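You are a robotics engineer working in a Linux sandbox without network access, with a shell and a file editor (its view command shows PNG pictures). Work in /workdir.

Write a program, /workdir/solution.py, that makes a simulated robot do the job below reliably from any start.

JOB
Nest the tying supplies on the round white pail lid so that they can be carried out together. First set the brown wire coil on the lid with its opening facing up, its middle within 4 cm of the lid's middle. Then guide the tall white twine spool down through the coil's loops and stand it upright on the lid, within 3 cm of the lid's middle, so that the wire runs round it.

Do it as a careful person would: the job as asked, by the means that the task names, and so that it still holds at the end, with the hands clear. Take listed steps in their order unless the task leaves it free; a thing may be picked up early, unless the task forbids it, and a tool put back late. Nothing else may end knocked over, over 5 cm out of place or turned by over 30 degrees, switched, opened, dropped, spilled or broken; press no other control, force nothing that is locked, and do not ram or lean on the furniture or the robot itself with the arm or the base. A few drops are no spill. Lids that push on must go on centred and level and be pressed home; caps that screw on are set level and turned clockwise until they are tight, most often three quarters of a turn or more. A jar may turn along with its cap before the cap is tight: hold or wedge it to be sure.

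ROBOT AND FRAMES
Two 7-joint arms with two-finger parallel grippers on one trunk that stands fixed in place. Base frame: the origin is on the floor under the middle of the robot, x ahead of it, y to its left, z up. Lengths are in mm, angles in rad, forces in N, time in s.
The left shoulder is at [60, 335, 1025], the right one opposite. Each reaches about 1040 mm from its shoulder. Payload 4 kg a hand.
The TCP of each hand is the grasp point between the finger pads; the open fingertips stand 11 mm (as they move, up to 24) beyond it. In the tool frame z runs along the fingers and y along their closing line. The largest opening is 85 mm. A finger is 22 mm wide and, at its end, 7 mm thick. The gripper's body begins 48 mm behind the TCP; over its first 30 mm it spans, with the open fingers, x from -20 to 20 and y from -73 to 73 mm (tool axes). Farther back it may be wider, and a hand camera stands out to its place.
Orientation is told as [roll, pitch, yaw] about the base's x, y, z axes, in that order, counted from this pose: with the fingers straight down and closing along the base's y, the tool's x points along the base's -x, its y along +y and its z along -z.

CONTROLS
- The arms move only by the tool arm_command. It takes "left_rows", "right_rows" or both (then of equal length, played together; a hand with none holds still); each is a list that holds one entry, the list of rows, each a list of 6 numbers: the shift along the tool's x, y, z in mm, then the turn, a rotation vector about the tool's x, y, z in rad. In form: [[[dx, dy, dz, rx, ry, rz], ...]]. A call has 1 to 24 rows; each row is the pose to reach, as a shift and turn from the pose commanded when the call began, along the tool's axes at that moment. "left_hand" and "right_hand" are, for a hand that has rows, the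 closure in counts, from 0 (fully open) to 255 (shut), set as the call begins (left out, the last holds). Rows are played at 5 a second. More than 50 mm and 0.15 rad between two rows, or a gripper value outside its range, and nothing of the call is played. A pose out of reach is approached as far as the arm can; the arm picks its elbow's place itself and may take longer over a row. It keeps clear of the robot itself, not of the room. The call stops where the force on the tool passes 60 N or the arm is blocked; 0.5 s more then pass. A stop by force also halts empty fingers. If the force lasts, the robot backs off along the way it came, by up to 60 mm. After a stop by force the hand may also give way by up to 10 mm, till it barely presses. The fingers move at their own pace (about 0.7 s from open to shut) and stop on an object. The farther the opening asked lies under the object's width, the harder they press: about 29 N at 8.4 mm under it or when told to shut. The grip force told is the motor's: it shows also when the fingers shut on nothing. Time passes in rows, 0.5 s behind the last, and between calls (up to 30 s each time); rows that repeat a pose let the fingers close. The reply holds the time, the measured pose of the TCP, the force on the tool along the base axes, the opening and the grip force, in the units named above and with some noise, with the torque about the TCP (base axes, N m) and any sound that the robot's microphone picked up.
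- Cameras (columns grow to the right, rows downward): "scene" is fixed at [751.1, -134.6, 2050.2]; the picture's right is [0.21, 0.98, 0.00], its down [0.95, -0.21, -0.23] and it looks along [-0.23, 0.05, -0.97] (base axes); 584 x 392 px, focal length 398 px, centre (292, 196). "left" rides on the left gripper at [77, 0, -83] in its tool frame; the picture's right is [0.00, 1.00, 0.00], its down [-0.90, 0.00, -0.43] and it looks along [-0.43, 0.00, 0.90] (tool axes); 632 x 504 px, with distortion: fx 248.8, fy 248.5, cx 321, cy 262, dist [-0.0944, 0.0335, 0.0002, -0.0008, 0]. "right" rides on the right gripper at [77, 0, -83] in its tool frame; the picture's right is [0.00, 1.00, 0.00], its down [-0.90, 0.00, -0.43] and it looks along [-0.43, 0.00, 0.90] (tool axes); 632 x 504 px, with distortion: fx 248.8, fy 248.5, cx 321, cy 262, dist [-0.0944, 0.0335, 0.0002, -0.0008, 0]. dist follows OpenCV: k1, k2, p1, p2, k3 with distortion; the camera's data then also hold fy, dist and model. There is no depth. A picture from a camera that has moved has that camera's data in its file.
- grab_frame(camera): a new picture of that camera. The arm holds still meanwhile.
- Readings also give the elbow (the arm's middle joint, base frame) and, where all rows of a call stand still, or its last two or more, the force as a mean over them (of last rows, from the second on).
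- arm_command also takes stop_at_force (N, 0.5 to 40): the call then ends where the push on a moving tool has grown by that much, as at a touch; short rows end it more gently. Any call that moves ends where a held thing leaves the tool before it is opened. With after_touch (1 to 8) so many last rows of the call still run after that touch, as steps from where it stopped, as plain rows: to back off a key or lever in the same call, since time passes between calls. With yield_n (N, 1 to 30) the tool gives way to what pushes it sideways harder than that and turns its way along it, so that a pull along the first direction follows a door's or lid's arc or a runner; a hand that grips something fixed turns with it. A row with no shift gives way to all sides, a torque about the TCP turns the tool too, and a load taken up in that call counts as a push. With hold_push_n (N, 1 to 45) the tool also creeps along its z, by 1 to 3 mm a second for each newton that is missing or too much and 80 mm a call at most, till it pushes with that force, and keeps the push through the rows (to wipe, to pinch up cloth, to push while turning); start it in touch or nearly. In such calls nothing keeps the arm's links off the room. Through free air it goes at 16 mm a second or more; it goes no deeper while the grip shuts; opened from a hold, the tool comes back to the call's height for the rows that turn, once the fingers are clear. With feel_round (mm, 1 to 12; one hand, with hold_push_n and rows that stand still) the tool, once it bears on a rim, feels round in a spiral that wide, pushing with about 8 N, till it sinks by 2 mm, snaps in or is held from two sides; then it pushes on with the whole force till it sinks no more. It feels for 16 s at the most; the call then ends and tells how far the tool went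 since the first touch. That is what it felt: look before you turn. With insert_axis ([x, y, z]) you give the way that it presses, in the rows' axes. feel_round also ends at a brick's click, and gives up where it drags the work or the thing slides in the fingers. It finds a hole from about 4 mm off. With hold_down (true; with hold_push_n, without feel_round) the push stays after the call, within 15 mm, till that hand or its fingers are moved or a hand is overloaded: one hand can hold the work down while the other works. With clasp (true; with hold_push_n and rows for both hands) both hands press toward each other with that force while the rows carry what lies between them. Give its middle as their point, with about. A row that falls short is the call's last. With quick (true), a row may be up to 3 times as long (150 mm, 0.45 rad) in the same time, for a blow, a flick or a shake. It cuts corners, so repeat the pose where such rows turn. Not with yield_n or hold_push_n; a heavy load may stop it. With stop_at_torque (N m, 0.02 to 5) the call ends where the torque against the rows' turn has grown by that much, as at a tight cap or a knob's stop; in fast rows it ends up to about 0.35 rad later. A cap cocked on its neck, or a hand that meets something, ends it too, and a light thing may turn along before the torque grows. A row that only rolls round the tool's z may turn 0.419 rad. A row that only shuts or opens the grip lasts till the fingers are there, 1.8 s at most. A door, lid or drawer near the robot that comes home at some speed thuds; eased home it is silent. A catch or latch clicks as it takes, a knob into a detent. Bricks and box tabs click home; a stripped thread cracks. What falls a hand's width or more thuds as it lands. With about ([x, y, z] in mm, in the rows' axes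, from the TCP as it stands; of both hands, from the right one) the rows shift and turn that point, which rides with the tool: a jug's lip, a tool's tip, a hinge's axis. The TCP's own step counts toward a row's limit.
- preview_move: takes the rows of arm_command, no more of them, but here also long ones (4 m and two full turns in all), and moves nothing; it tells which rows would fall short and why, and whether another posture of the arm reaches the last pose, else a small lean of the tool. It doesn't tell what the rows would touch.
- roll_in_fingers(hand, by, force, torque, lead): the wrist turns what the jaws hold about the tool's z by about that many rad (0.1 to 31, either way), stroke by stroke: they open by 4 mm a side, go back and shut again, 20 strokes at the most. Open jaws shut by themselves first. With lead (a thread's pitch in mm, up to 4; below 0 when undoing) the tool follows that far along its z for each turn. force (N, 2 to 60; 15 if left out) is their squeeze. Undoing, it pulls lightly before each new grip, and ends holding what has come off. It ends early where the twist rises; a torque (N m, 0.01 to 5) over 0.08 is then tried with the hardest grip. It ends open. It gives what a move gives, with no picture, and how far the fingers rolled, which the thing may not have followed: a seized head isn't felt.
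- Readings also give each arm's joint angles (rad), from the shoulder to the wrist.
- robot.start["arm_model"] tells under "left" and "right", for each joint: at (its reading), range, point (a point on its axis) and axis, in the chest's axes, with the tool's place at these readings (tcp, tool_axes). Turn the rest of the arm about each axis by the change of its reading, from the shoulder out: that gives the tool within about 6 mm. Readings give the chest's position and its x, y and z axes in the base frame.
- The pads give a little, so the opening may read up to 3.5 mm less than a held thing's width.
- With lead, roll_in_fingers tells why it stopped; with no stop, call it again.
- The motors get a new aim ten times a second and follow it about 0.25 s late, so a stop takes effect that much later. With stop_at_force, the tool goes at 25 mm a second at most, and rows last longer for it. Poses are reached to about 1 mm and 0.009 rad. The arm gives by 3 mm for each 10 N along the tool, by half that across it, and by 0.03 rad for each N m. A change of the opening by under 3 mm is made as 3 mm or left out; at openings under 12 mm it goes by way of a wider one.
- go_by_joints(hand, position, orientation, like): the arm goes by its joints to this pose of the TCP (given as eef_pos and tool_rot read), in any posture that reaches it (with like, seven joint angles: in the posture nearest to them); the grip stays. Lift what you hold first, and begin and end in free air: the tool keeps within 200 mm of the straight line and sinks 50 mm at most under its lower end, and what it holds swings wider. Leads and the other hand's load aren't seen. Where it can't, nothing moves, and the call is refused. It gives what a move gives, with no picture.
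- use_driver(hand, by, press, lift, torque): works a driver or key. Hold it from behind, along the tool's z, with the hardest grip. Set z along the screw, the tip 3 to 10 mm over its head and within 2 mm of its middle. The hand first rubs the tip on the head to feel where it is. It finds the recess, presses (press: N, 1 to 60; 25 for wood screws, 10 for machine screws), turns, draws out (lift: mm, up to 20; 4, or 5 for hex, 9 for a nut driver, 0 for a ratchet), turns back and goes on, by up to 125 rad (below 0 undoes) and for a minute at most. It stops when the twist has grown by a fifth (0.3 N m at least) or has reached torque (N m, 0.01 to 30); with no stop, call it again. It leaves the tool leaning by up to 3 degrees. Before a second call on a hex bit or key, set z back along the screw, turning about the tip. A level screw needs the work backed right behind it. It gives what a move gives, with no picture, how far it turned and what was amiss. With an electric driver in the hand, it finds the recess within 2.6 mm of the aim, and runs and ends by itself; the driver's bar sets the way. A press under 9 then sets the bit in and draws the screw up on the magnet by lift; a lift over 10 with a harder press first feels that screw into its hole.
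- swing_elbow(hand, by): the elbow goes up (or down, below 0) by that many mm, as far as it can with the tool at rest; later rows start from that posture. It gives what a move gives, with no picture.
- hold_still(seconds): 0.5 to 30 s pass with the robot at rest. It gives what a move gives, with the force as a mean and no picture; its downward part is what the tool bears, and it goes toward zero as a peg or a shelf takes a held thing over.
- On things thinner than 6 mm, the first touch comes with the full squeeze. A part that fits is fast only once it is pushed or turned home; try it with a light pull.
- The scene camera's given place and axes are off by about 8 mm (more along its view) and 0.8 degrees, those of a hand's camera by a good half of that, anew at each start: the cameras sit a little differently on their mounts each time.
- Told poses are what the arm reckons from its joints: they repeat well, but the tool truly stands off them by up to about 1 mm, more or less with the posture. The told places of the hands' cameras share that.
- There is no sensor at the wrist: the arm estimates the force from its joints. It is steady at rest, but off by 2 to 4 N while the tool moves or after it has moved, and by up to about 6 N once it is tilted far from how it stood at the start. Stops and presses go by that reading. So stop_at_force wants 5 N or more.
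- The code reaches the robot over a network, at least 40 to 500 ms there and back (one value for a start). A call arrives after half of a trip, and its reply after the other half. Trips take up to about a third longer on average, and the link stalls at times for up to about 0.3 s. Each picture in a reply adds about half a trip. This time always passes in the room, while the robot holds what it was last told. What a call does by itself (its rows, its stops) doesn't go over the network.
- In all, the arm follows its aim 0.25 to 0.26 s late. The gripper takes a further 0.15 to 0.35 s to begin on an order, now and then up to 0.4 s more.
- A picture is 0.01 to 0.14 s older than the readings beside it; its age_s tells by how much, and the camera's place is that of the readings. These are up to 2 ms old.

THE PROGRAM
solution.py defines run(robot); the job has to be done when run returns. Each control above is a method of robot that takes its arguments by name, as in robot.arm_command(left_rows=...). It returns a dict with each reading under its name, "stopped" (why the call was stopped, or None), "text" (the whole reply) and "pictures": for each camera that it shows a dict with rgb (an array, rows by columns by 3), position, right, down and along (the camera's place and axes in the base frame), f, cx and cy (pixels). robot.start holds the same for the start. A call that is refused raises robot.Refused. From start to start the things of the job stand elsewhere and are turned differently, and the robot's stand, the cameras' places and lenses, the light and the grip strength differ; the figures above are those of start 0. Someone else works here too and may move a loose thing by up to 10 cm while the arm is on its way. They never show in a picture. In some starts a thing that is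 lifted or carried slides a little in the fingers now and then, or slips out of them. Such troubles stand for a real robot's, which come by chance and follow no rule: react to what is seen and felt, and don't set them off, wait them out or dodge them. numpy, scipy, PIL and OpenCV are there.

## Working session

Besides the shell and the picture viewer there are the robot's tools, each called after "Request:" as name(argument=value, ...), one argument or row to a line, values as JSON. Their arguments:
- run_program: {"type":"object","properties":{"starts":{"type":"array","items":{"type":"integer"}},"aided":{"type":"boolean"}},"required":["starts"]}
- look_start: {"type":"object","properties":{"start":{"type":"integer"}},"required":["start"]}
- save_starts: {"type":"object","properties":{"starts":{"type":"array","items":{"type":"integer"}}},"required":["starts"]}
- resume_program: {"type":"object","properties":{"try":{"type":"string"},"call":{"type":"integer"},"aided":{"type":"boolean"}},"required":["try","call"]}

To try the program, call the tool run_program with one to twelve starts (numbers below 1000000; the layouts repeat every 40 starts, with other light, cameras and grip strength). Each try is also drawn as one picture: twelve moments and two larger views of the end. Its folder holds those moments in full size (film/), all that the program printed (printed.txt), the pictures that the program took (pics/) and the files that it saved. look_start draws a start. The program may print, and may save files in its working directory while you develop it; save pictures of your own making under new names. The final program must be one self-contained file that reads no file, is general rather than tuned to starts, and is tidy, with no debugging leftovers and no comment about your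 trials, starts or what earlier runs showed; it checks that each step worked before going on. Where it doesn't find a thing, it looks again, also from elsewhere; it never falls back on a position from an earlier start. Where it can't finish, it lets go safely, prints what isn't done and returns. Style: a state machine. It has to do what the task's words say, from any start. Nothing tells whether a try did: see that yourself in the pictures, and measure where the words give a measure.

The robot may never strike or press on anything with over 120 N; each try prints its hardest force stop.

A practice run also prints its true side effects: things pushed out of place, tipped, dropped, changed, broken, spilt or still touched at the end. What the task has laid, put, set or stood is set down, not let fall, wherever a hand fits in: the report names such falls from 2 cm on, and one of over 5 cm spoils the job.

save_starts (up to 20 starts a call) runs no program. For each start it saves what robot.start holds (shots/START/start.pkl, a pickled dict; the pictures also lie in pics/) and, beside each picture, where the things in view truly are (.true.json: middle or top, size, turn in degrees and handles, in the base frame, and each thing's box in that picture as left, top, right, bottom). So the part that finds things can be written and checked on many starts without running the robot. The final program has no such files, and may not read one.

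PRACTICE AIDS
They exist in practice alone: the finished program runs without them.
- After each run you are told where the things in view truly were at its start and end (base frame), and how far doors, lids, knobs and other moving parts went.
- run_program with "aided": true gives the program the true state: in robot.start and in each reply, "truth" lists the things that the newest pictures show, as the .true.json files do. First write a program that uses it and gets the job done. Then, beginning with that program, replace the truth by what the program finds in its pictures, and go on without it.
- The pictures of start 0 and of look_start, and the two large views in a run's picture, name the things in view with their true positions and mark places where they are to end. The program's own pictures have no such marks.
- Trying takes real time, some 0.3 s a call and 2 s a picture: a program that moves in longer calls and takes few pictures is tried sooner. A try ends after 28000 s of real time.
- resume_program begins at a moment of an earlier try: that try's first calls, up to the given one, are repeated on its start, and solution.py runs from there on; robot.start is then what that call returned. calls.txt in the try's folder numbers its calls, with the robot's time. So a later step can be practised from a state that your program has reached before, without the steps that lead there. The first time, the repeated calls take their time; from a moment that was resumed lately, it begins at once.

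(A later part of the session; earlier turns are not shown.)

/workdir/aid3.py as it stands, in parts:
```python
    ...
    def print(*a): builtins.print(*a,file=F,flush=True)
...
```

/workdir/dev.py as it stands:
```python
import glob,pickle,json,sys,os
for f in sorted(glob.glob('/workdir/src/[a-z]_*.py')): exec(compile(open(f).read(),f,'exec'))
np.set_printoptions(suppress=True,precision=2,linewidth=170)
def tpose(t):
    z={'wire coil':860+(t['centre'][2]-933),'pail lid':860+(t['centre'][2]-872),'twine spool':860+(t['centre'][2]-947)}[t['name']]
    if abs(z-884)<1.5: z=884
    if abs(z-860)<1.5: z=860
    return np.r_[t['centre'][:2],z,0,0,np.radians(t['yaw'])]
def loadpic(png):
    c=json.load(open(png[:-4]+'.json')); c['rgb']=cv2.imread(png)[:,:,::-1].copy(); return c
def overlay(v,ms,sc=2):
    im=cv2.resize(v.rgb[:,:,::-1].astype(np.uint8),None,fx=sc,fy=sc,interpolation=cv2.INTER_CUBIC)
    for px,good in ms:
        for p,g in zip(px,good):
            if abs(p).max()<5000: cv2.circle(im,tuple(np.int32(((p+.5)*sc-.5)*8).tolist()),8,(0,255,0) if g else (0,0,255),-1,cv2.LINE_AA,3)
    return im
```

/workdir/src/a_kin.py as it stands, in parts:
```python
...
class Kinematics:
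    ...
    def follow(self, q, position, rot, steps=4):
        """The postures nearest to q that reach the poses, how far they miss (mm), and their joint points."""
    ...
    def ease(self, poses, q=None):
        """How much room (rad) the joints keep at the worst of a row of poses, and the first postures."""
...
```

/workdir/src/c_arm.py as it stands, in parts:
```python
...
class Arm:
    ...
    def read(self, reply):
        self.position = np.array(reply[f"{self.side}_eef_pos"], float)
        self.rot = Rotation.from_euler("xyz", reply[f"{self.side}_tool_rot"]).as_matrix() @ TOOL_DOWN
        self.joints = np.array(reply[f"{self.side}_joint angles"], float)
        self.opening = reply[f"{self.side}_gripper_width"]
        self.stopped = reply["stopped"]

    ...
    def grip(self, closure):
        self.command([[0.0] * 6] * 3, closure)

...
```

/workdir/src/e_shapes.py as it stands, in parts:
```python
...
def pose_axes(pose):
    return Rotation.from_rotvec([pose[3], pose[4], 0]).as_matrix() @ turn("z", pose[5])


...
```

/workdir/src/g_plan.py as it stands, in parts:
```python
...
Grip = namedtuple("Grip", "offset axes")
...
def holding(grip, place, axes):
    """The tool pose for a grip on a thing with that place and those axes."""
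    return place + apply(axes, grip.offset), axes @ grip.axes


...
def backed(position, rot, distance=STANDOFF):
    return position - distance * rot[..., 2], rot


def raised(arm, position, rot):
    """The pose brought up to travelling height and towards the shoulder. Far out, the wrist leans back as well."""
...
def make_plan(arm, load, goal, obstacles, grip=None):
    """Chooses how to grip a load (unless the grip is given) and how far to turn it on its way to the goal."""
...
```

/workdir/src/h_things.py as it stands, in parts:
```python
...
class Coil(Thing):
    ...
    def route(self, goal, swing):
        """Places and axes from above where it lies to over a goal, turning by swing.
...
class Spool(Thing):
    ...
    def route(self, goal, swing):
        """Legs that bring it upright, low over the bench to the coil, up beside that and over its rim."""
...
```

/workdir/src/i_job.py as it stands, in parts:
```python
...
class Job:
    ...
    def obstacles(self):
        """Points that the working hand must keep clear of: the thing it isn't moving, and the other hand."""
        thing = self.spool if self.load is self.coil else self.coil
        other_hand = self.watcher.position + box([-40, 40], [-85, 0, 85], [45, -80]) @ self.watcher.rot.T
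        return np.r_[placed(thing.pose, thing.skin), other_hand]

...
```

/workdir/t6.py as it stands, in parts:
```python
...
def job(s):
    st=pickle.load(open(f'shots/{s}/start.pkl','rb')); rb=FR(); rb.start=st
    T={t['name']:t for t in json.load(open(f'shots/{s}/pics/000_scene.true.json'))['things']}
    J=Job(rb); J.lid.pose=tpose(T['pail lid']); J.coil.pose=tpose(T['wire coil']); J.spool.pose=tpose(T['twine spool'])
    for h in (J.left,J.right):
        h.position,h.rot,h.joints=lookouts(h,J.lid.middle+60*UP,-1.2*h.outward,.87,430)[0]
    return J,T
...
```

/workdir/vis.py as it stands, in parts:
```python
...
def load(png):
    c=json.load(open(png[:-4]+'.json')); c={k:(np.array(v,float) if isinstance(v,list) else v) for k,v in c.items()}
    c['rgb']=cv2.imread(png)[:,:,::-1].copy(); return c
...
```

```bash
cd /workdir && cat > t16.py <<'E'
exec(open('t6.py').read().split("if __name__")[0])
J,T=job(12); k=J.right.kin; print(k.limits.T,k.shoulder,k.wrist_length)
def rooms(arm,load,goal,p):
    g=Grip(p.grip.offset[None],p.grip.axes[None]); way=load.route(goal,np.array([p.swing])); taken=holding(g,load.pose[:3],pose_axes(load.pose)); sd=holding(g,goal,way[-1][1])
    path=[raised(arm,*backed(*taken)),backed(*taken),taken,*(holding(g,*s) for s in way),sd,backed(*sd)]
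    q=p.joints[None]; e=[]
    for pose in path: q,m,pts=arm.kin.follow(q,*pose,8); e.append(q[0,3])
    return arm.kin.ease(path)[0][0],min(e),int(np.argmin(e)),len(e)
for s in range(30):
    J,T=job(s); p=make_plan(J.right,J.coil,J.goal,J.obstacles()); a=rooms(J.right,J.coil,J.goal,p)
    J.coil.pose=np.r_[J.lid.middle,0,0,J.coil.pose[5]+p.swing]; J.load,J.worker=J.spool,J.left; q=make_plan(J.left,J.spool,J.goal,J.obstacles()); b=rooms(J.left,J.spool,J.goal,q)
    if min(a[0],b[0])<.33 or min(a[1],b[1])<.7: print(s,'coil room %.2f elbow %.2f at %d/%d'%a,'z',p.grip.axes[:,2],round(np.degrees(p.swing)),'| spool room %.2f elbow %.2f at %d/%d'%b)
E
timeout 550 python3 t16.py
```

```text
[[-3.05 -2.2  -3.05  0.03 -3.05 -2.04 -3.05]
 [ 3.05  2.2   3.05  2.53  3.05  2.04  3.05]] [  59.9 -330.1 1024.8] 309.50105007899407
0 coil room 0.33 elbow 0.53 at 3/12 z [ 0.24 -0.23 -0.94] 0 | spool room 0.55 elbow 0.79 at 11/14
1 coil room 0.44 elbow 0.64 at 9/12 z [ 0.26 -0.15 -0.95] 105 | spool room 0.51 elbow 1.05 at 9/14
3 coil room 0.37 elbow 0.57 at 11/12 z [ 0.47  0.13 -0.87] 0 | spool room 0.43 elbow 1.14 at 11/14
5 coil room 0.54 elbow 1.33 at 11/12 z [-0.   -0.15 -0.99] -15 | spool room 0.29 elbow 1.25 at 11/14
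8 coil room 0.45 elbow 0.65 at 11/12 z [ 0.13 -0.15 -0.98] 0 | spool room 0.35 elbow 1.16 at 9/14
9 coil room 0.30 elbow 0.98 at 11/12 z [ 0.13 -0.15 -0.98] 0 | spool room 0.37 elbow 1.20 at 11/14
14 coil room 0.31 elbow 0.98 at 11/12 z [-0.   -0.15 -0.99] -15 | spool room 0.46 elbow 1.33 at 11/14
15 coil room 0.18 elbow 0.47 at 11/12 z [-0.13 -0.15 -0.98] -15 | spool room 0.46 elbow 1.29 at 9/14
19 coil room 0.40 elbow 1.15 at 11/12 z [-0.   -0.15 -0.99] -75 | spool room 0.35 elbow 0.68 at 11/14
20 coil room 0.29 elbow 0.58 at 11/12 z [-0.01 -0.16 -0.99] -45 | spool room 0.56 elbow 0.99 at 11/14
24 coil room 0.30 elbow 1.11 at 11/12 z [-0.13 -0.15 -0.98] 0 | spool room 0.37 elbow 1.24 at 0/14
25 coil room 0.28 elbow 0.98 at 11/12 z [-0.   -0.15 -0.99] -15 | spool room 0.39 elbow 1.59 at 9/14
```

```bash
cd /workdir && ls && wc -l src/*.py && cat src/g_plan.py
```

```text
__pycache__
a.png
aid1.py
aid2.py
aid3.py
b.png
base.py
build.sh
cal1.py
cal2.py
cal3.py
cal4.py
crop.py
dev.py
devlog.py
ed.py
edj.py
ev1.py
ev2.py
ev3.py
ev4.py
ev5.py
ex1.py
ex2.py
exp1.py
faults.py
fit1.py
fit2.py
fit3.py
lg.sh
m0.png
m1.png
m2.png
mont.py
mounts.pkl
outline.pkl
pics
runs
shots
show.py
slide.py
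sm.py
solution.py
src
src_v1
src_v2
start0
study.py
summ.py
t.py
t1.py
t10.py
t11.py
t12.py
t13.py
t14.py
t15.py
t16.py
t2.py
t3.py
t4.py
t5.py
t6.py
t7.py
t8.py
t9.py
vis.py
  125 src/a_kin.py
   45 src/b_things.py
   67 src/c_arm.py
   93 src/d_view.py
  236 src/e_shapes.py
  104 src/f_hand.py
   99 src/g_plan.py
  224 src/h_things.py
  306 src/i_job.py
 1299 total


# ---- Planning grips and ways

TRAVEL_Z = 1150.0
STANDOFF = 120.0
# Boxes round the gripper's knuckles, its body and its camera: middle and half size in tool axes.
HAND_BOXES = np.array([[[0, 0, -63], [20, 73, 15]], [[0, 0, -170], [45, 60, 92]], [[73, 0, -100], [28, 20, 26]]], float)

Grip = namedtuple("Grip", "offset axes")
Plan = namedtuple("Plan", "grip swing joints")


def leaning(azimuth, tilt):
    """Tool axes with the fingers tilted from straight down towards an azimuth, and the camera on top."""
    return turn("z", azimuth) @ turn("y", -np.asarray(tilt)) @ turn("z", np.pi) @ TOOL_DOWN


def holding(grip, place, axes):
    """The tool pose for a grip on a thing with that place and those axes."""
    return place + apply(axes, grip.offset), axes @ grip.axes


def grip_on(pose, position, rot):
    """The grip that a tool pose has on a thing."""
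    return Grip(pose_axes(pose).T @ (position - pose[:3]), pose_axes(pose).T @ rot)


def held_pose(grip, position, rot):
    """The pose of the thing that a tool holds with a grip."""
    axes = rot @ grip.axes.T
    lean = lean_towards(axes[:, 2])
    level = Rotation.from_rotvec(-lean).as_matrix() @ axes
    return np.r_[position - axes @ grip.offset, lean[:2], np.arctan2(level[1, 0], level[0, 0])]


def backed(position, rot, distance=STANDOFF):
    return position - distance * rot[..., 2], rot


def raised(arm, position, rot):
    """The pose brought up to travelling height and towards the shoulder. Far out, the wrist leans back as well."""
    rise = np.maximum(TRAVEL_Z - position[..., 2:], 0)
    inward = (arm.kin.shoulder - position + arm.kin.wrist_length * rot[..., 2]) * [1, 1, 0]
    lean = np.clip((np.linalg.norm(inward, axis=-1, keepdims=True) - 650) / 300, 0, 0.45)
    leant = Rotation.from_rotvec(lean * np.cross(UP, unit(inward))).as_matrix() @ rot
    return position + rise * (UP + 0.5 * unit(inward)), leant


def way_up(arm):
    """Poses that bring a hand straight up and on to travelling height, leaning it no more than its joints need."""
    x, y, pull = grid([0, -0.3, 0.3], [0, -0.3, 0.3], [1.0, 0.0, -0.6])
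    rot = Rotation.from_rotvec(np.stack([x, y, 0 * x], 1)).as_matrix() @ arm.rot
    way = raised(arm, arm.position, arm.rot)[0] - arm.position
    position = arm.position + way * np.stack([pull, pull, np.ones(len(pull))], 1)
    room, _ = arm.kin.ease([(position, rot)], arm.joints)
    best = np.argmax(np.minimum(room, 0.1) - 0.1 * np.hypot(x, y) + 0.01 * pull)
    return [(arm.position + max(way[2] - 100, 1) * UP, arm.rot), (position[best], rot[best])]


def hand_clearance(position, rot, points):
    """For each tool pose, the least distance between the points and the hand behind its fingers."""
    local = (points - position[:, None]) @ rot
    return np.min([np.linalg.norm(np.maximum(np.abs(local - middle) - half, 0), axis=2).min(1)
                   for middle, half in HAND_BOXES], 0)


def lookouts(arm, target, azimuth, tilt, distance):
    """The best few poses, with their joints, from which the hand's camera looks at a target about that way."""
    aside, steeper, farther = grid(np.radians(np.arange(-60, 61, 15)), np.radians(np.arange(-20, 11, 5)),
                                   np.arange(0, 121, 30))
    rot = leaning(azimuth + aside, tilt + steeper)
    position = target - apply(rot, np.array([55, 0, CAMERA_AT[2]]) + (distance + farther)[:, None] * UP)
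    room, joints = arm.kin.ease([(position, rot)])
    merit = np.minimum(room, 0.3) - 0.2 * np.abs(aside) - 0.5 * np.abs(steeper) - farther / 1500
    usable = np.flatnonzero((room > 0) & (position[:, 2] > TRAVEL_Z - 30))
    return [(position[i], rot[i], joints[i]) for i in usable[np.argsort(-merit[usable])][:40:8]]


def make_plan(arm, load, goal, obstacles, grip=None):
    """Chooses how to grip a load (unless the grip is given) and how far to turn it on its way to the goal."""
    grips, merits = load.grips() if grip is None else (Grip(grip.offset[None], grip.axes[None]), np.zeros(1))
    for failed in load.failed_grips:
        merits = merits - 0.15 * (np.linalg.norm(grips.axes - failed.axes, axis=(1, 2)) < 0.2)
    index, swing = grid(np.arange(len(merits)), load.swings)
    grips = Grip(grips.offset[index], grips.axes[index])
    way = load.route(goal, swing)
    taken = holding(grips, load.pose[:3], pose_axes(load.pose))
    set_down = holding(grips, goal, way[-1][1])
    path = [taken, *(holding(grips, *stage) for stage in way), set_down, backed(*set_down)]
    if grip is None:
        path = [raised(arm, *backed(*taken)), backed(*taken)] + path
    room, joints = arm.kin.ease(path, None if grip is None else arm.joints)
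    clearance = np.min([hand_clearance(*pose, obstacles) for pose in path], 0)
    merit = (np.minimum(room, 0.35) + np.minimum(clearance - load.wanted_clearance, 0) / 100 + merits[index]
             - 0.03 * np.abs(swing) - load.risk(way, obstacles))
    feasible = (room > 0) & (clearance > 8)
    best = np.argmax(merit + 10 * feasible)
    return Plan(Grip(grips.offset[best], grips.axes[best]), swing[best], joints[best]) if feasible[best] else None
```

```bash
cd /workdir && cat src/i_job.py
```

```text
# ---- The job

BENCH = (250, 900, -750, 750)
MOST_ATTEMPTS = 6


class Job:
    """The state machine. Each state does one step, checks it and returns the next state."""

    def __init__(self, robot):
        self.robot = robot
        self.left, self.right = Hand(robot, "left"), Hand(robot, "right")
        self.lid, self.coil = Lid(), Coil()
        self.spool = Spool(self.coil)
        self.lid.covers, self.coil.covers = [self.coil, self.spool], [self.spool]
        self.spool.covers = [self.lid, self.coil]
        self.load, self.worker, self.plan, self.grip = self.coil, self.right, None, None
        self.gripped_opening, self.parking = 0, False
        self.attempts = Counter()
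        self.trouble = ""

    def run(self):
        state = self.survey
        while state is not None:
            self.attempts[state.__name__, self.load.name] += 1
            if self.attempts[state.__name__, self.load.name] > MOST_ATTEMPTS:
                state = self.failing(f"step '{state.__name__}' failed too often for the {self.load.name}")
            try:
                state = state()
            except self.robot.Refused as refusal:
                state = None if state == self.give_up else self.failing(f"the robot refused a move ({refusal})")

    def failing(self, trouble):
        self.trouble = trouble
        return self.give_up

    # Looking

    def other(self, hand):
        return self.right if hand is self.left else self.left

    @property
    def watcher(self):
        return self.other(self.worker)

    def look(self, hand):
        view = hand.look()
        hide_arm(view, self.other(hand))
        return view

    def go_look(self, hand, target, azimuth, tilt, distance):
        """Brings a hand to where its camera sees the target. True if it got there."""
        self.rise(hand)
        return any(hand.is_at(position, rot, slack=5) or hand.travel(position, rot, joints)
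                   for position, rot, joints in lookouts(hand, target, azimuth, tilt, distance))

    def take_post(self, hand, aside=0.0):
        """Brings a hand to its own side of the lid, where it watches the lid and is out of the other's way."""
        return self.go_look(hand, self.lid.middle + 60 * UP, (aside - 1.2) * hand.outward, 0.87, 430)

    def seek(self, thing, lid):
        """Looks for a thing at its last place, from two sides, then all over the bench. True if it was found."""
        last = thing.pose[:2]
        sweep = sorted(zip(*grid([470, 700], np.arange(-600, 601, 240))), key=lambda p: np.linalg.norm(p - last))
        for place, aside in [(last, 0.0), (last, 0.7), *((place, 0.0) for place in sweep)]:
            target = np.r_[place, BENCH_Z + 60]
            hand = self.left if target[1] > (0 if lid is None else lid.pose[1]) else self.right
            bearing = target - hand.kin.shoulder
            if self.go_look(hand, target, np.arctan2(bearing[1], bearing[0]) - aside * hand.outward, 0.6, 350):
                if thing.see(self.look(hand), around(target, 180), lid):
                    return True
        return False

    # Moving

    def rise(self, hand):
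        if hand.position[2] < TRAVEL_Z - 35:
            hand.move(way_up(hand))

    def obstacles(self):
        """Points that the working hand must keep clear of: the thing it isn't moving, and the other hand."""
        thing = self.spool if self.load is self.coil else self.coil
        other_hand = self.watcher.position + box([-40, 40], [-85, 0, 85], [45, -80]) @ self.watcher.rot.T
        return np.r_[placed(thing.pose, thing.skin), other_hand]

    @property
    def goal(self):
        """Where the load's foot is to go: the lid's middle, unless it is first to be parked on the bench."""
        return self.load.home if self.parking else self.lid.middle

    def holds_load(self):
        return self.worker.opening > self.load.least_width

    def bring_load(self, stages, step):
        """Moves the load through places and axes. True if it got there and hasn't slid to a narrower hold."""
        arrived = self.worker.move([holding(self.grip, *stage) for stage in stages], step=step)
        return arrived and self.worker.opening > self.gripped_opening - 1.8

    def track_load(self):
        self.load.pose = held_pose(self.grip, self.worker.position, self.worker.rot)

    def lower(self, depth):
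        """Lowers the load until it touches something, by depth at most. True if it touched."""
        hand, end = self.worker, self.worker.position[2] - depth
        for bottom, step in ((end + 35, 10), (end, 4)):
            while hand.position[2] > bottom + 3:
                before = hand.position[2]
                if hand.shift((bottom - before) * UP, step=step, stop_at_force=6):
                    break
                if "force" not in (hand.stopped or ""):
                    return False
                if hand.position[2] < end + 14 or before - hand.position[2] < 3:
                    return True
        return False

    def let_go(self):
        """Opens the fingers and draws them back and up."""
        hand = self.worker
        self.grip = None
        hand.grip(self.load.closure)
        hand.move([backed(hand.position, hand.rot)], step=15)
        self.rise(hand)
        if self.load.closure:
            hand.grip(0)

    def release(self, is_set_down):
        """Lets go of the load, and notes where it should now stand."""
        pose = self.load.pose
        base = LID_TOP if apart(pose, self.lid.pose) < LID_RADIUS else BENCH_Z
        self.load.pose, self.load.is_set_down = np.r_[pose[:2], base, 0, 0, pose[5]], is_set_down
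        self.let_go()

    def put_down(self):
        """Stands whatever the fingers still hold on what is beneath it, and lets go."""
        if self.grip is not None:
            self.worker.grip(255)
            self.track_load()
            touched = self.worker.opening > 2 and self.lower(self.load.pose[2] - BENCH_Z + 8)
            self.release(is_set_down=touched and self.holds_load())

    # States

    def survey(self):
        view = View(self.robot.start["pictures"]["scene"])
        for hand in (self.left, self.right):
            hide_arm(view, hand)
        for thing in (self.lid, self.coil, self.spool):
            thing.glimpse(view, BENCH)
        return self.find_lid

    def find_lid(self):
        hand = self.right if self.coil.pose[1] > self.lid.pose[1] else self.left
        seen = self.take_post(hand) and self.lid.see_again(self.look(hand), None)
        if not seen and not self.seek(self.lid, None):
            return self.failing("the lid was not found")
        return self.find_spool

    def find_spool(self):
        """The spool's place is needed before the coil is moved, to keep the coil and the hand clear of it."""
        if not self.seek(self.spool, self.lid):
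            return self.failing("the spool was not found")
        self.parking = apart(self.spool.middle, self.lid.pose) < 170 < apart(self.spool.home, self.lid.pose)
        self.load = self.spool if self.parking else self.coil
        return self.find_load

    def find_load(self):
        if not self.seek(self.load, self.lid):
            return self.failing(f"the {self.load.name} was not found")
        return self.choose_grip

    def choose_grip(self):
        """Plans the transfer. A fallen spool may have to be parked first, or even to be freed from the coil."""
        nearer = self.left if self.load.pose[1] > self.lid.pose[1] else self.right
        for self.worker in (nearer, self.other(nearer)):
            self.take_post(self.watcher)
            self.plan = make_plan(self.worker, self.load, self.goal, self.obstacles())
            if self.plan is not None:
                return self.approach
        if self.load is self.spool and not self.parking and lean_of(self.spool.pose) >= FALLEN:
            self.parking = True
            return self.choose_grip
        if self.load is self.spool and apart(self.spool.middle, self.coil.pose) < 200:
            self.load, self.parking = self.coil, True
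            return self.find_load
        return self.failing(f"neither hand can move the {self.load.name}")

    def approach(self):
        """Brings the open fingers round the load, looking again on the way in."""
        hand, load = self.worker, self.load
        planned = load.pose

        def grasp_pose():
            return holding(self.plan.grip, load.pose[:3], pose_axes(load.pose))

        self.rise(hand)
        if not hand.travel(*raised(hand, *backed(*grasp_pose())), self.plan.joints):
            return self.find_load
        for distance in (STANDOFF, load.last_look):
            if not hand.move([backed(*grasp_pose(), distance)], step=25):
                return self.back_off
            if not load.see_again(self.look(hand), self.lid):
                return self.back_off
            if apart(load.pose, planned) > 20 or angle_between(pose_axes(load.pose), pose_axes(planned)) > 0.25:
                return self.back_off
        if load.closure or not hand.is_at(*backed(*grasp_pose(), load.last_look), slack=0.25):
            hand.move([backed(*grasp_pose(), load.last_look)], closure=load.closure)
        if not hand.move([grasp_pose()], step=8, stop_at_force=8):
            return self.back_off
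        return self.pick_up

    def back_off(self):
        self.load.failed_grips.append(self.plan.grip)
        self.let_go()
        return self.find_load

    def pick_up(self):
        hand, load = self.worker, self.load
        hand.grip(255)
        if not load.gripped_width[0] < hand.opening < load.gripped_width[1]:
            return self.back_off
        self.grip, self.gripped_opening, load.is_set_down = self.plan.grip, hand.opening, False
        self.track_load()
        return self.carry if self.bring_load(load.route(self.goal, 0)[:1], step=15) else self.recover

    def carry(self):
        hand, load = self.worker, self.load
        self.track_load()
        self.lid.see_again(self.look(self.watcher), None)
        plan = make_plan(hand, load, self.goal, self.obstacles(), self.grip) or self.plan
        way = load.route(self.goal, plan.swing)
        *first_legs, last_leg = (way[leg] for leg in load.legs)
        if not all(self.bring_load(leg, step=22) for leg in first_legs):
            return self.recover
        self.bring_load(last_leg, step=22)
        return self.set_down if self.parking else self.align

    def align(self):
        """Levels the load and centres it over the lid, as the other hand's camera sees both."""
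        hand, load = self.worker, self.load
        for may_turn in (True, True, False, False, False, False):
            if not self.holds_load():
                break
            self.track_load()
            view = self.look(self.watcher)
            if not self.lid.see_again(view, None):
                self.take_post(self.watcher, aside=0.5)
                continue
            if load.see_held(view):
                self.grip = grip_on(load.pose, hand.position, hand.rot)
            centred, level = holding(self.grip, np.r_[self.lid.pose[:2], load.carry_z], turn("z", load.pose[5]))
            must_turn = may_turn and lean_of(load.pose) > 0.04
            if apart(centred, hand.position) < 3 and not must_turn:
                return self.set_down
            hand.move([(centred, level if must_turn else hand.rot)], step=15)
        return self.recover

    def set_down(self):
        load = self.load
        self.track_load()
        touched = self.lower(load.pose[2] - self.goal[2] + 8)
        self.track_load()
        if not self.holds_load():
            return self.recover
        if touched and load.pose[2] > self.goal[2] + 55:
            self.worker.shift((load.carry_z - load.pose[2]) * UP, step=15)
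            return self.recover if self.parking else self.align
        self.release(is_set_down=True)
        return self.check

    def recover(self):
        self.put_down()
        return self.check

    def check(self):
        """Looks at the lid with both hands clear of it, and chooses the next step by what stands there."""
        self.take_post(self.worker)
        self.parking = False
        if not self.stands_on_lid(self.coil):
            self.load, self.coil.is_set_down = self.coil, False
            return self.find_spool
        if not self.stands_on_lid(self.spool):
            self.load, self.spool.is_set_down = self.spool, False
            return self.find_load
        print("Done: the coil lies on the lid and the spool stands inside it.")
        return None

    def stands_on_lid(self, load):
        """True if the load was set down, and either hand sees it stand straight near the lid's middle."""
        for hand in (self.watcher, self.worker) if load.is_set_down else ():
            view = self.look(hand)
            if (self.lid.see_again(view, None) and load.see_again(view, self.lid) and lean_of(load.pose) < 0.05
                    and apart(load.pose, self.lid.pose) < load.tolerance and abs(load.pose[2] - LID_TOP) < 8):
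                return True
        return False

    def give_up(self):
        undone = "" if self.coil.is_set_down else "the coil is not on the lid, and "
        print(f"Not done: {undone}the spool does not stand inside the coil; {self.trouble}.")
        self.put_down()
        return None


def run(robot):
    Job(robot).run()
```

```bash
cd /workdir && cat src/a_kin.py src/b_things.py src/c_arm.py
```

```text
"""Nests the wire coil and the twine spool on the pail lid.

The scene camera says where to look. The hands' cameras then measure each thing by fitting its shape to their pictures.
One hand carries a thing while the other watches it being centred over the lid. It is lowered until it touches, and
the result is looked at before the next step. Job, at the end of the file, is the state machine.

Lengths are in mm and angles in rad, in the base frame unless said otherwise."""
from collections import Counter, namedtuple

import numpy as np
import cv2
from scipy import ndimage
from scipy.spatial.transform import Rotation


# ---- Geometry and the arms' joints

UP = np.array([0.0, 0.0, 1.0])
TOOL_DOWN = np.diag([-1.0, 1.0, -1.0])


def turn(axis, angle):
    """Rotation matrices about a base axis ('x', 'y' or 'z') for an angle or an array of angles."""
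    angle = np.asarray(angle, float)
    vectors = angle.reshape(-1, 1) * np.eye(3)["xyz".index(axis)]
    return Rotation.from_rotvec(vectors).as_matrix().reshape(angle.shape + (3, 3))


def rotvec(matrix):
    return Rotation.from_matrix(matrix).as_rotvec()


def angle_between(axes, other_axes):
    return np.linalg.norm(rotvec(axes.T @ other_axes))


def apply(matrix, vector):
    return np.einsum("...ij,...j->...i", matrix, vector)


def unit(vector):
    return vector / np.maximum(np.linalg.norm(vector, axis=-1, keepdims=True), 1e-9)


def wrap(angle):
    return (angle + np.pi) % (2 * np.pi) - np.pi


def grid(*axes):
    """All combinations of the given values, one flat array per argument."""
    return [a.ravel() for a in np.meshgrid(*axes, indexing="ij")]


def box(x, y, z):
    return np.stack(grid(x, y, z), 1).astype(float)


class Kinematics:
    """One arm's joints, worked out for many postures at once."""

    def __init__(self, start, side):
        model = start["arm_model"][side]
        chest = np.array(start["chest position"], float)
        self.at = np.array(model["at"], float)
        self.limits = np.array(model["range"], float)
        self.points = np.array(model["point"], float) + chest
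        self.axes = unit(np.array(model["axis"], float))
        self.tcp = np.array(model["tcp"], float) + chest
        self.tool = np.array(model["tool_axes"], float).T
        self.cross = [np.cross(np.eye(3), axis) for axis in self.axes]
        self.shoulder = np.r_[self.points[0, :2], self.points[1, 2]]
        self.wrist_length = np.linalg.norm(self.tcp - self.points[5])

    def forward(self, q):
        """TCP, tool axes, joint points and joint axes of each posture."""
        rot = np.broadcast_to(np.eye(3), (len(q), 3, 3))
        shift = np.zeros((len(q), 3))
        points, axes = [], []
        for i, k in enumerate(self.cross):
            angle = (q[:, i] - self.at[i])[:, None, None]
            points.append(rot @ self.points[i] + shift)
            axes.append(rot @ self.axes[i])
            rot = rot @ (np.eye(3) + np.sin(angle) * k + (1 - np.cos(angle)) * (k @ k))
            shift = points[-1] - rot @ self.points[i]
        return rot @ self.tcp + shift, rot @ self.tool, np.stack(points, 1), np.stack(axes, 1)

    def follow(self, q, position, rot, steps=4):
        """The postures nearest to q that reach the poses, how far they miss (mm), and their joint points."""
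        for step in range(steps + 1):
            tcp, tool, points, axes = self.forward(q)
            twist = 0.5 * np.cross(tool, rot, axis=1).sum(2)
            error = np.concatenate([(position - tcp) / 300, twist], 1)
            if step == steps:
                break
            jacobian = np.concatenate([np.cross(axes, tcp[:, None] - points) / 300, axes], 2)
            gram = jacobian.transpose(0, 2, 1) @ jacobian + 2e-3 * np.eye(6)
            change = (jacobian @ np.linalg.solve(gram, error[..., None]))[..., 0]
            q = q + change / np.maximum(1, np.abs(change).max(1, keepdims=True) / 0.5)
        miss = 300 * np.linalg.norm(error, axis=1) + 100 * np.maximum(0, 2 - (tool * rot).sum((1, 2)))
        return q, miss, points

    def posture(self, position, rot):
        """An elbow-up posture for each pose."""
        wrist = position - self.wrist_length * rot[:, :, 2] - self.shoulder
        q = np.tile([0.0, 0.4, 0.0, 1.3, 0.0, 1.2, 0.0], (len(position), 1))
        q[:, 0] = np.arctan2(wrist[:, 1], wrist[:, 0]) * self.axes[0, 2]
        _, tool, _, axes = self.forward(q)
        spin = np.arctan2((rot[:, :, 0] * tool[:, :, 1] - rot[:, :, 1] * tool[:, :, 0]).sum(1),
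                          (rot[:, :, 0] * tool[:, :, 0] + rot[:, :, 1] * tool[:, :, 1]).sum(1))
        q[:, 6] = spin * np.sign((axes[:, 6] * tool[:, :, 2]).sum(1))
        return wrap(self.follow(q, position, rot, 14)[0])

    def ease(self, poses, q=None):
        """How much room (rad) the joints keep at the worst of a row of poses, and the first postures."""
        first = self.posture(*poses[0]) if q is None else np.tile(q, (len(poses[0][0]), 1))
        q, room = first, np.inf
        for position, rot in poses:
            q, miss, points = self.follow(q, position, rot)
            to_limit = np.minimum(q - self.limits[:, 0], self.limits[:, 1] - q).min(1)
            off_singular = np.minimum(q[:, 3] - 0.2, np.abs(q[:, 5]) - 0.1)
            elbow_high = (points[:, 3, 2] - self.shoulder[2] - 60) / 300
            wrist_ahead = (points[:, 5, 0] - self.shoulder[0] - 60) / 200
            room = np.minimum(room, np.minimum.reduce([to_limit, off_singular, elbow_high, wrist_ahead])
                              - np.maximum(0, miss - 4) / 20)
        return room, first


# ---- The things' shapes

BENCH_Z = 860.0
LID_RADIUS, LID_HEIGHT = 102.0, 24.0
LID_TOP = BENCH_Z + LID_HEIGHT
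SPOOL_RADIUS, SPOOL_HEIGHT = 40.0, 175.0
COIL_HEIGHT, WIRE = 147.0, 6.0
# Radius and height of the rings that outline the spool.
SPOOL_PROFILE = [(19.5, 0.0), (35.7, 20.0), (40.0, 93.5), (39.7, 139.7), (29.6, 169.3), (4.0, 175.0)]
# The lean from which the spool counts as fallen, and how much paler than the bench a white thing is at least.
FALLEN, PALE = 0.3, 0.2


def coil_corners():
    """Corners [loop, corner] of the coil's four oval loops. Origin: middle of its foot; its +y side is the high one."""
    loop = np.arange(4)[:, None]
    angle = np.arange(14) * 2 * np.pi / 14
    return np.stack([(151 - 8 * loop) * np.cos(angle),
                     (90.5 - 4.07 * loop) * np.sin(angle),
                     2.5 + loop * (36.2 + 11.1 * np.sin(angle))], -1)


COIL = coil_corners()
# How far the pads' middle lies beyond the TCP, and the palm behind it.
PAD_MIDDLE, PALM = 5.0, 47.0


def coil_grip(place, depth, lean, flip):
    """Tool poses in the coil's frame that pinch its wall.

    place counts corners round the coil, and depth goes down the wall from between the two upper loops."""
    def upper_loops(at):
        corner, part = np.floor(at).astype(int), at[:, None] % 1
        return (1 - part) * COIL[2:, corner % 14] + part * COIL[2:, (corner + 1) % 14]

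    before, after = upper_loops(place - 0.15), upper_loops(place + 0.15)
    points, along = (before + after) / 2, unit((after - before).mean(0))
    normal = unit(np.cross(along, points[1] - points[0]))
    down = np.cross(along, normal)
    down = down * -np.sign(down[:, 2:])
    z = np.cos(lean)[:, None] * down + np.sin(lean)[:, None] * along
    y = normal * flip[:, None]
    return points.mean(0) + depth[:, None] * down - PAD_MIDDLE * z, np.stack([np.cross(y, z), y, z], -1)


# ---- Moving an arm

class Arm:
    """Moves one arm to poses (position, tool axes) given in the base frame."""

    def __init__(self, robot, side):
        self.robot, self.side = robot, side
        self.kin = Kinematics(robot.start, side)
        self.read(robot.start)

    def read(self, reply):
        self.position = np.array(reply[f"{self.side}_eef_pos"], float)
        self.rot = Rotation.from_euler("xyz", reply[f"{self.side}_tool_rot"]).as_matrix() @ TOOL_DOWN
        self.joints = np.array(reply[f"{self.side}_joint angles"], float)
        self.opening = reply[f"{self.side}_gripper_width"]
        self.stopped = reply["stopped"]

    def rows(self, poses):
        return [[*map(float, self.rot.T @ (p - self.position)), *map(float, rotvec(self.rot.T @ r))] for p, r in poses]

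    def command(self, rows, closure=None, **options):
        if closure is not None:
            options[f"{self.side}_hand"] = int(closure)
        self.read(self.robot.arm_command(**{f"{self.side}_rows": [rows]}, **options))

    def move(self, poses, step=35.0, closure=None, **options):
        """Goes through the poses, starting and ending gently. True if it got to the last one."""
        poses = [(self.position, self.rot)] + list(poses)
        turns = [rotvec(a[1].T @ b[1]) for a, b in zip(poses, poses[1:])]
        lengths = [max(np.linalg.norm(b[0] - a[0]) / step, np.linalg.norm(t) * 380 / step, 1e-6)
                   for a, b, t in zip(poses, poses[1:], turns)]
        marks = np.r_[0, np.cumsum(lengths)]
        count = int(np.ceil(marks[-1])) + 1
        pace = np.minimum(1, np.minimum(np.arange(count) + 1, count - np.arange(count)) / 2)
        path = []
        for mark in marks[-1] * np.cumsum(pace) / pace.sum():
            i = min(np.searchsorted(marks, mark) - 1, len(lengths) - 1)
            part = (mark - marks[i]) / lengths[i]
            path.append((poses[i][0] + part * (poses[i + 1][0] - poses[i][0]),
                         poses[i][1] @ Rotation.from_rotvec(part * turns[i]).as_matrix()))
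        for first in range(0, count, 24):
            piece = path[first:first + 24]
            self.command(self.rows(piece), closure, **options)
            if self.stopped or not self.is_at(*piece[-1]):
                return False
        return True

    def is_at(self, position, rot, slack=1):
        return np.linalg.norm(position - self.position) < 6 * slack and angle_between(rot, self.rot) < 0.04 * slack

    def shift(self, vector, **options):
        return self.move([(self.position + vector, self.rot)], **options)

    def grip(self, closure):
        self.command([[0.0] * 6] * 3, closure)

    def travel(self, position, rot, joints):
        """Goes by the joints to a pose in free air. True if it got there."""
        try:
            self.read(self.robot.go_by_joints(
                hand=self.side, position=[float(v) for v in position], like=[float(v) for v in joints],
                orientation=[float(v) for v in Rotation.from_matrix(rot @ TOOL_DOWN).as_euler("xyz")]))
        except self.robot.Refused:
            return False
        return self.is_at(position, rot)
```

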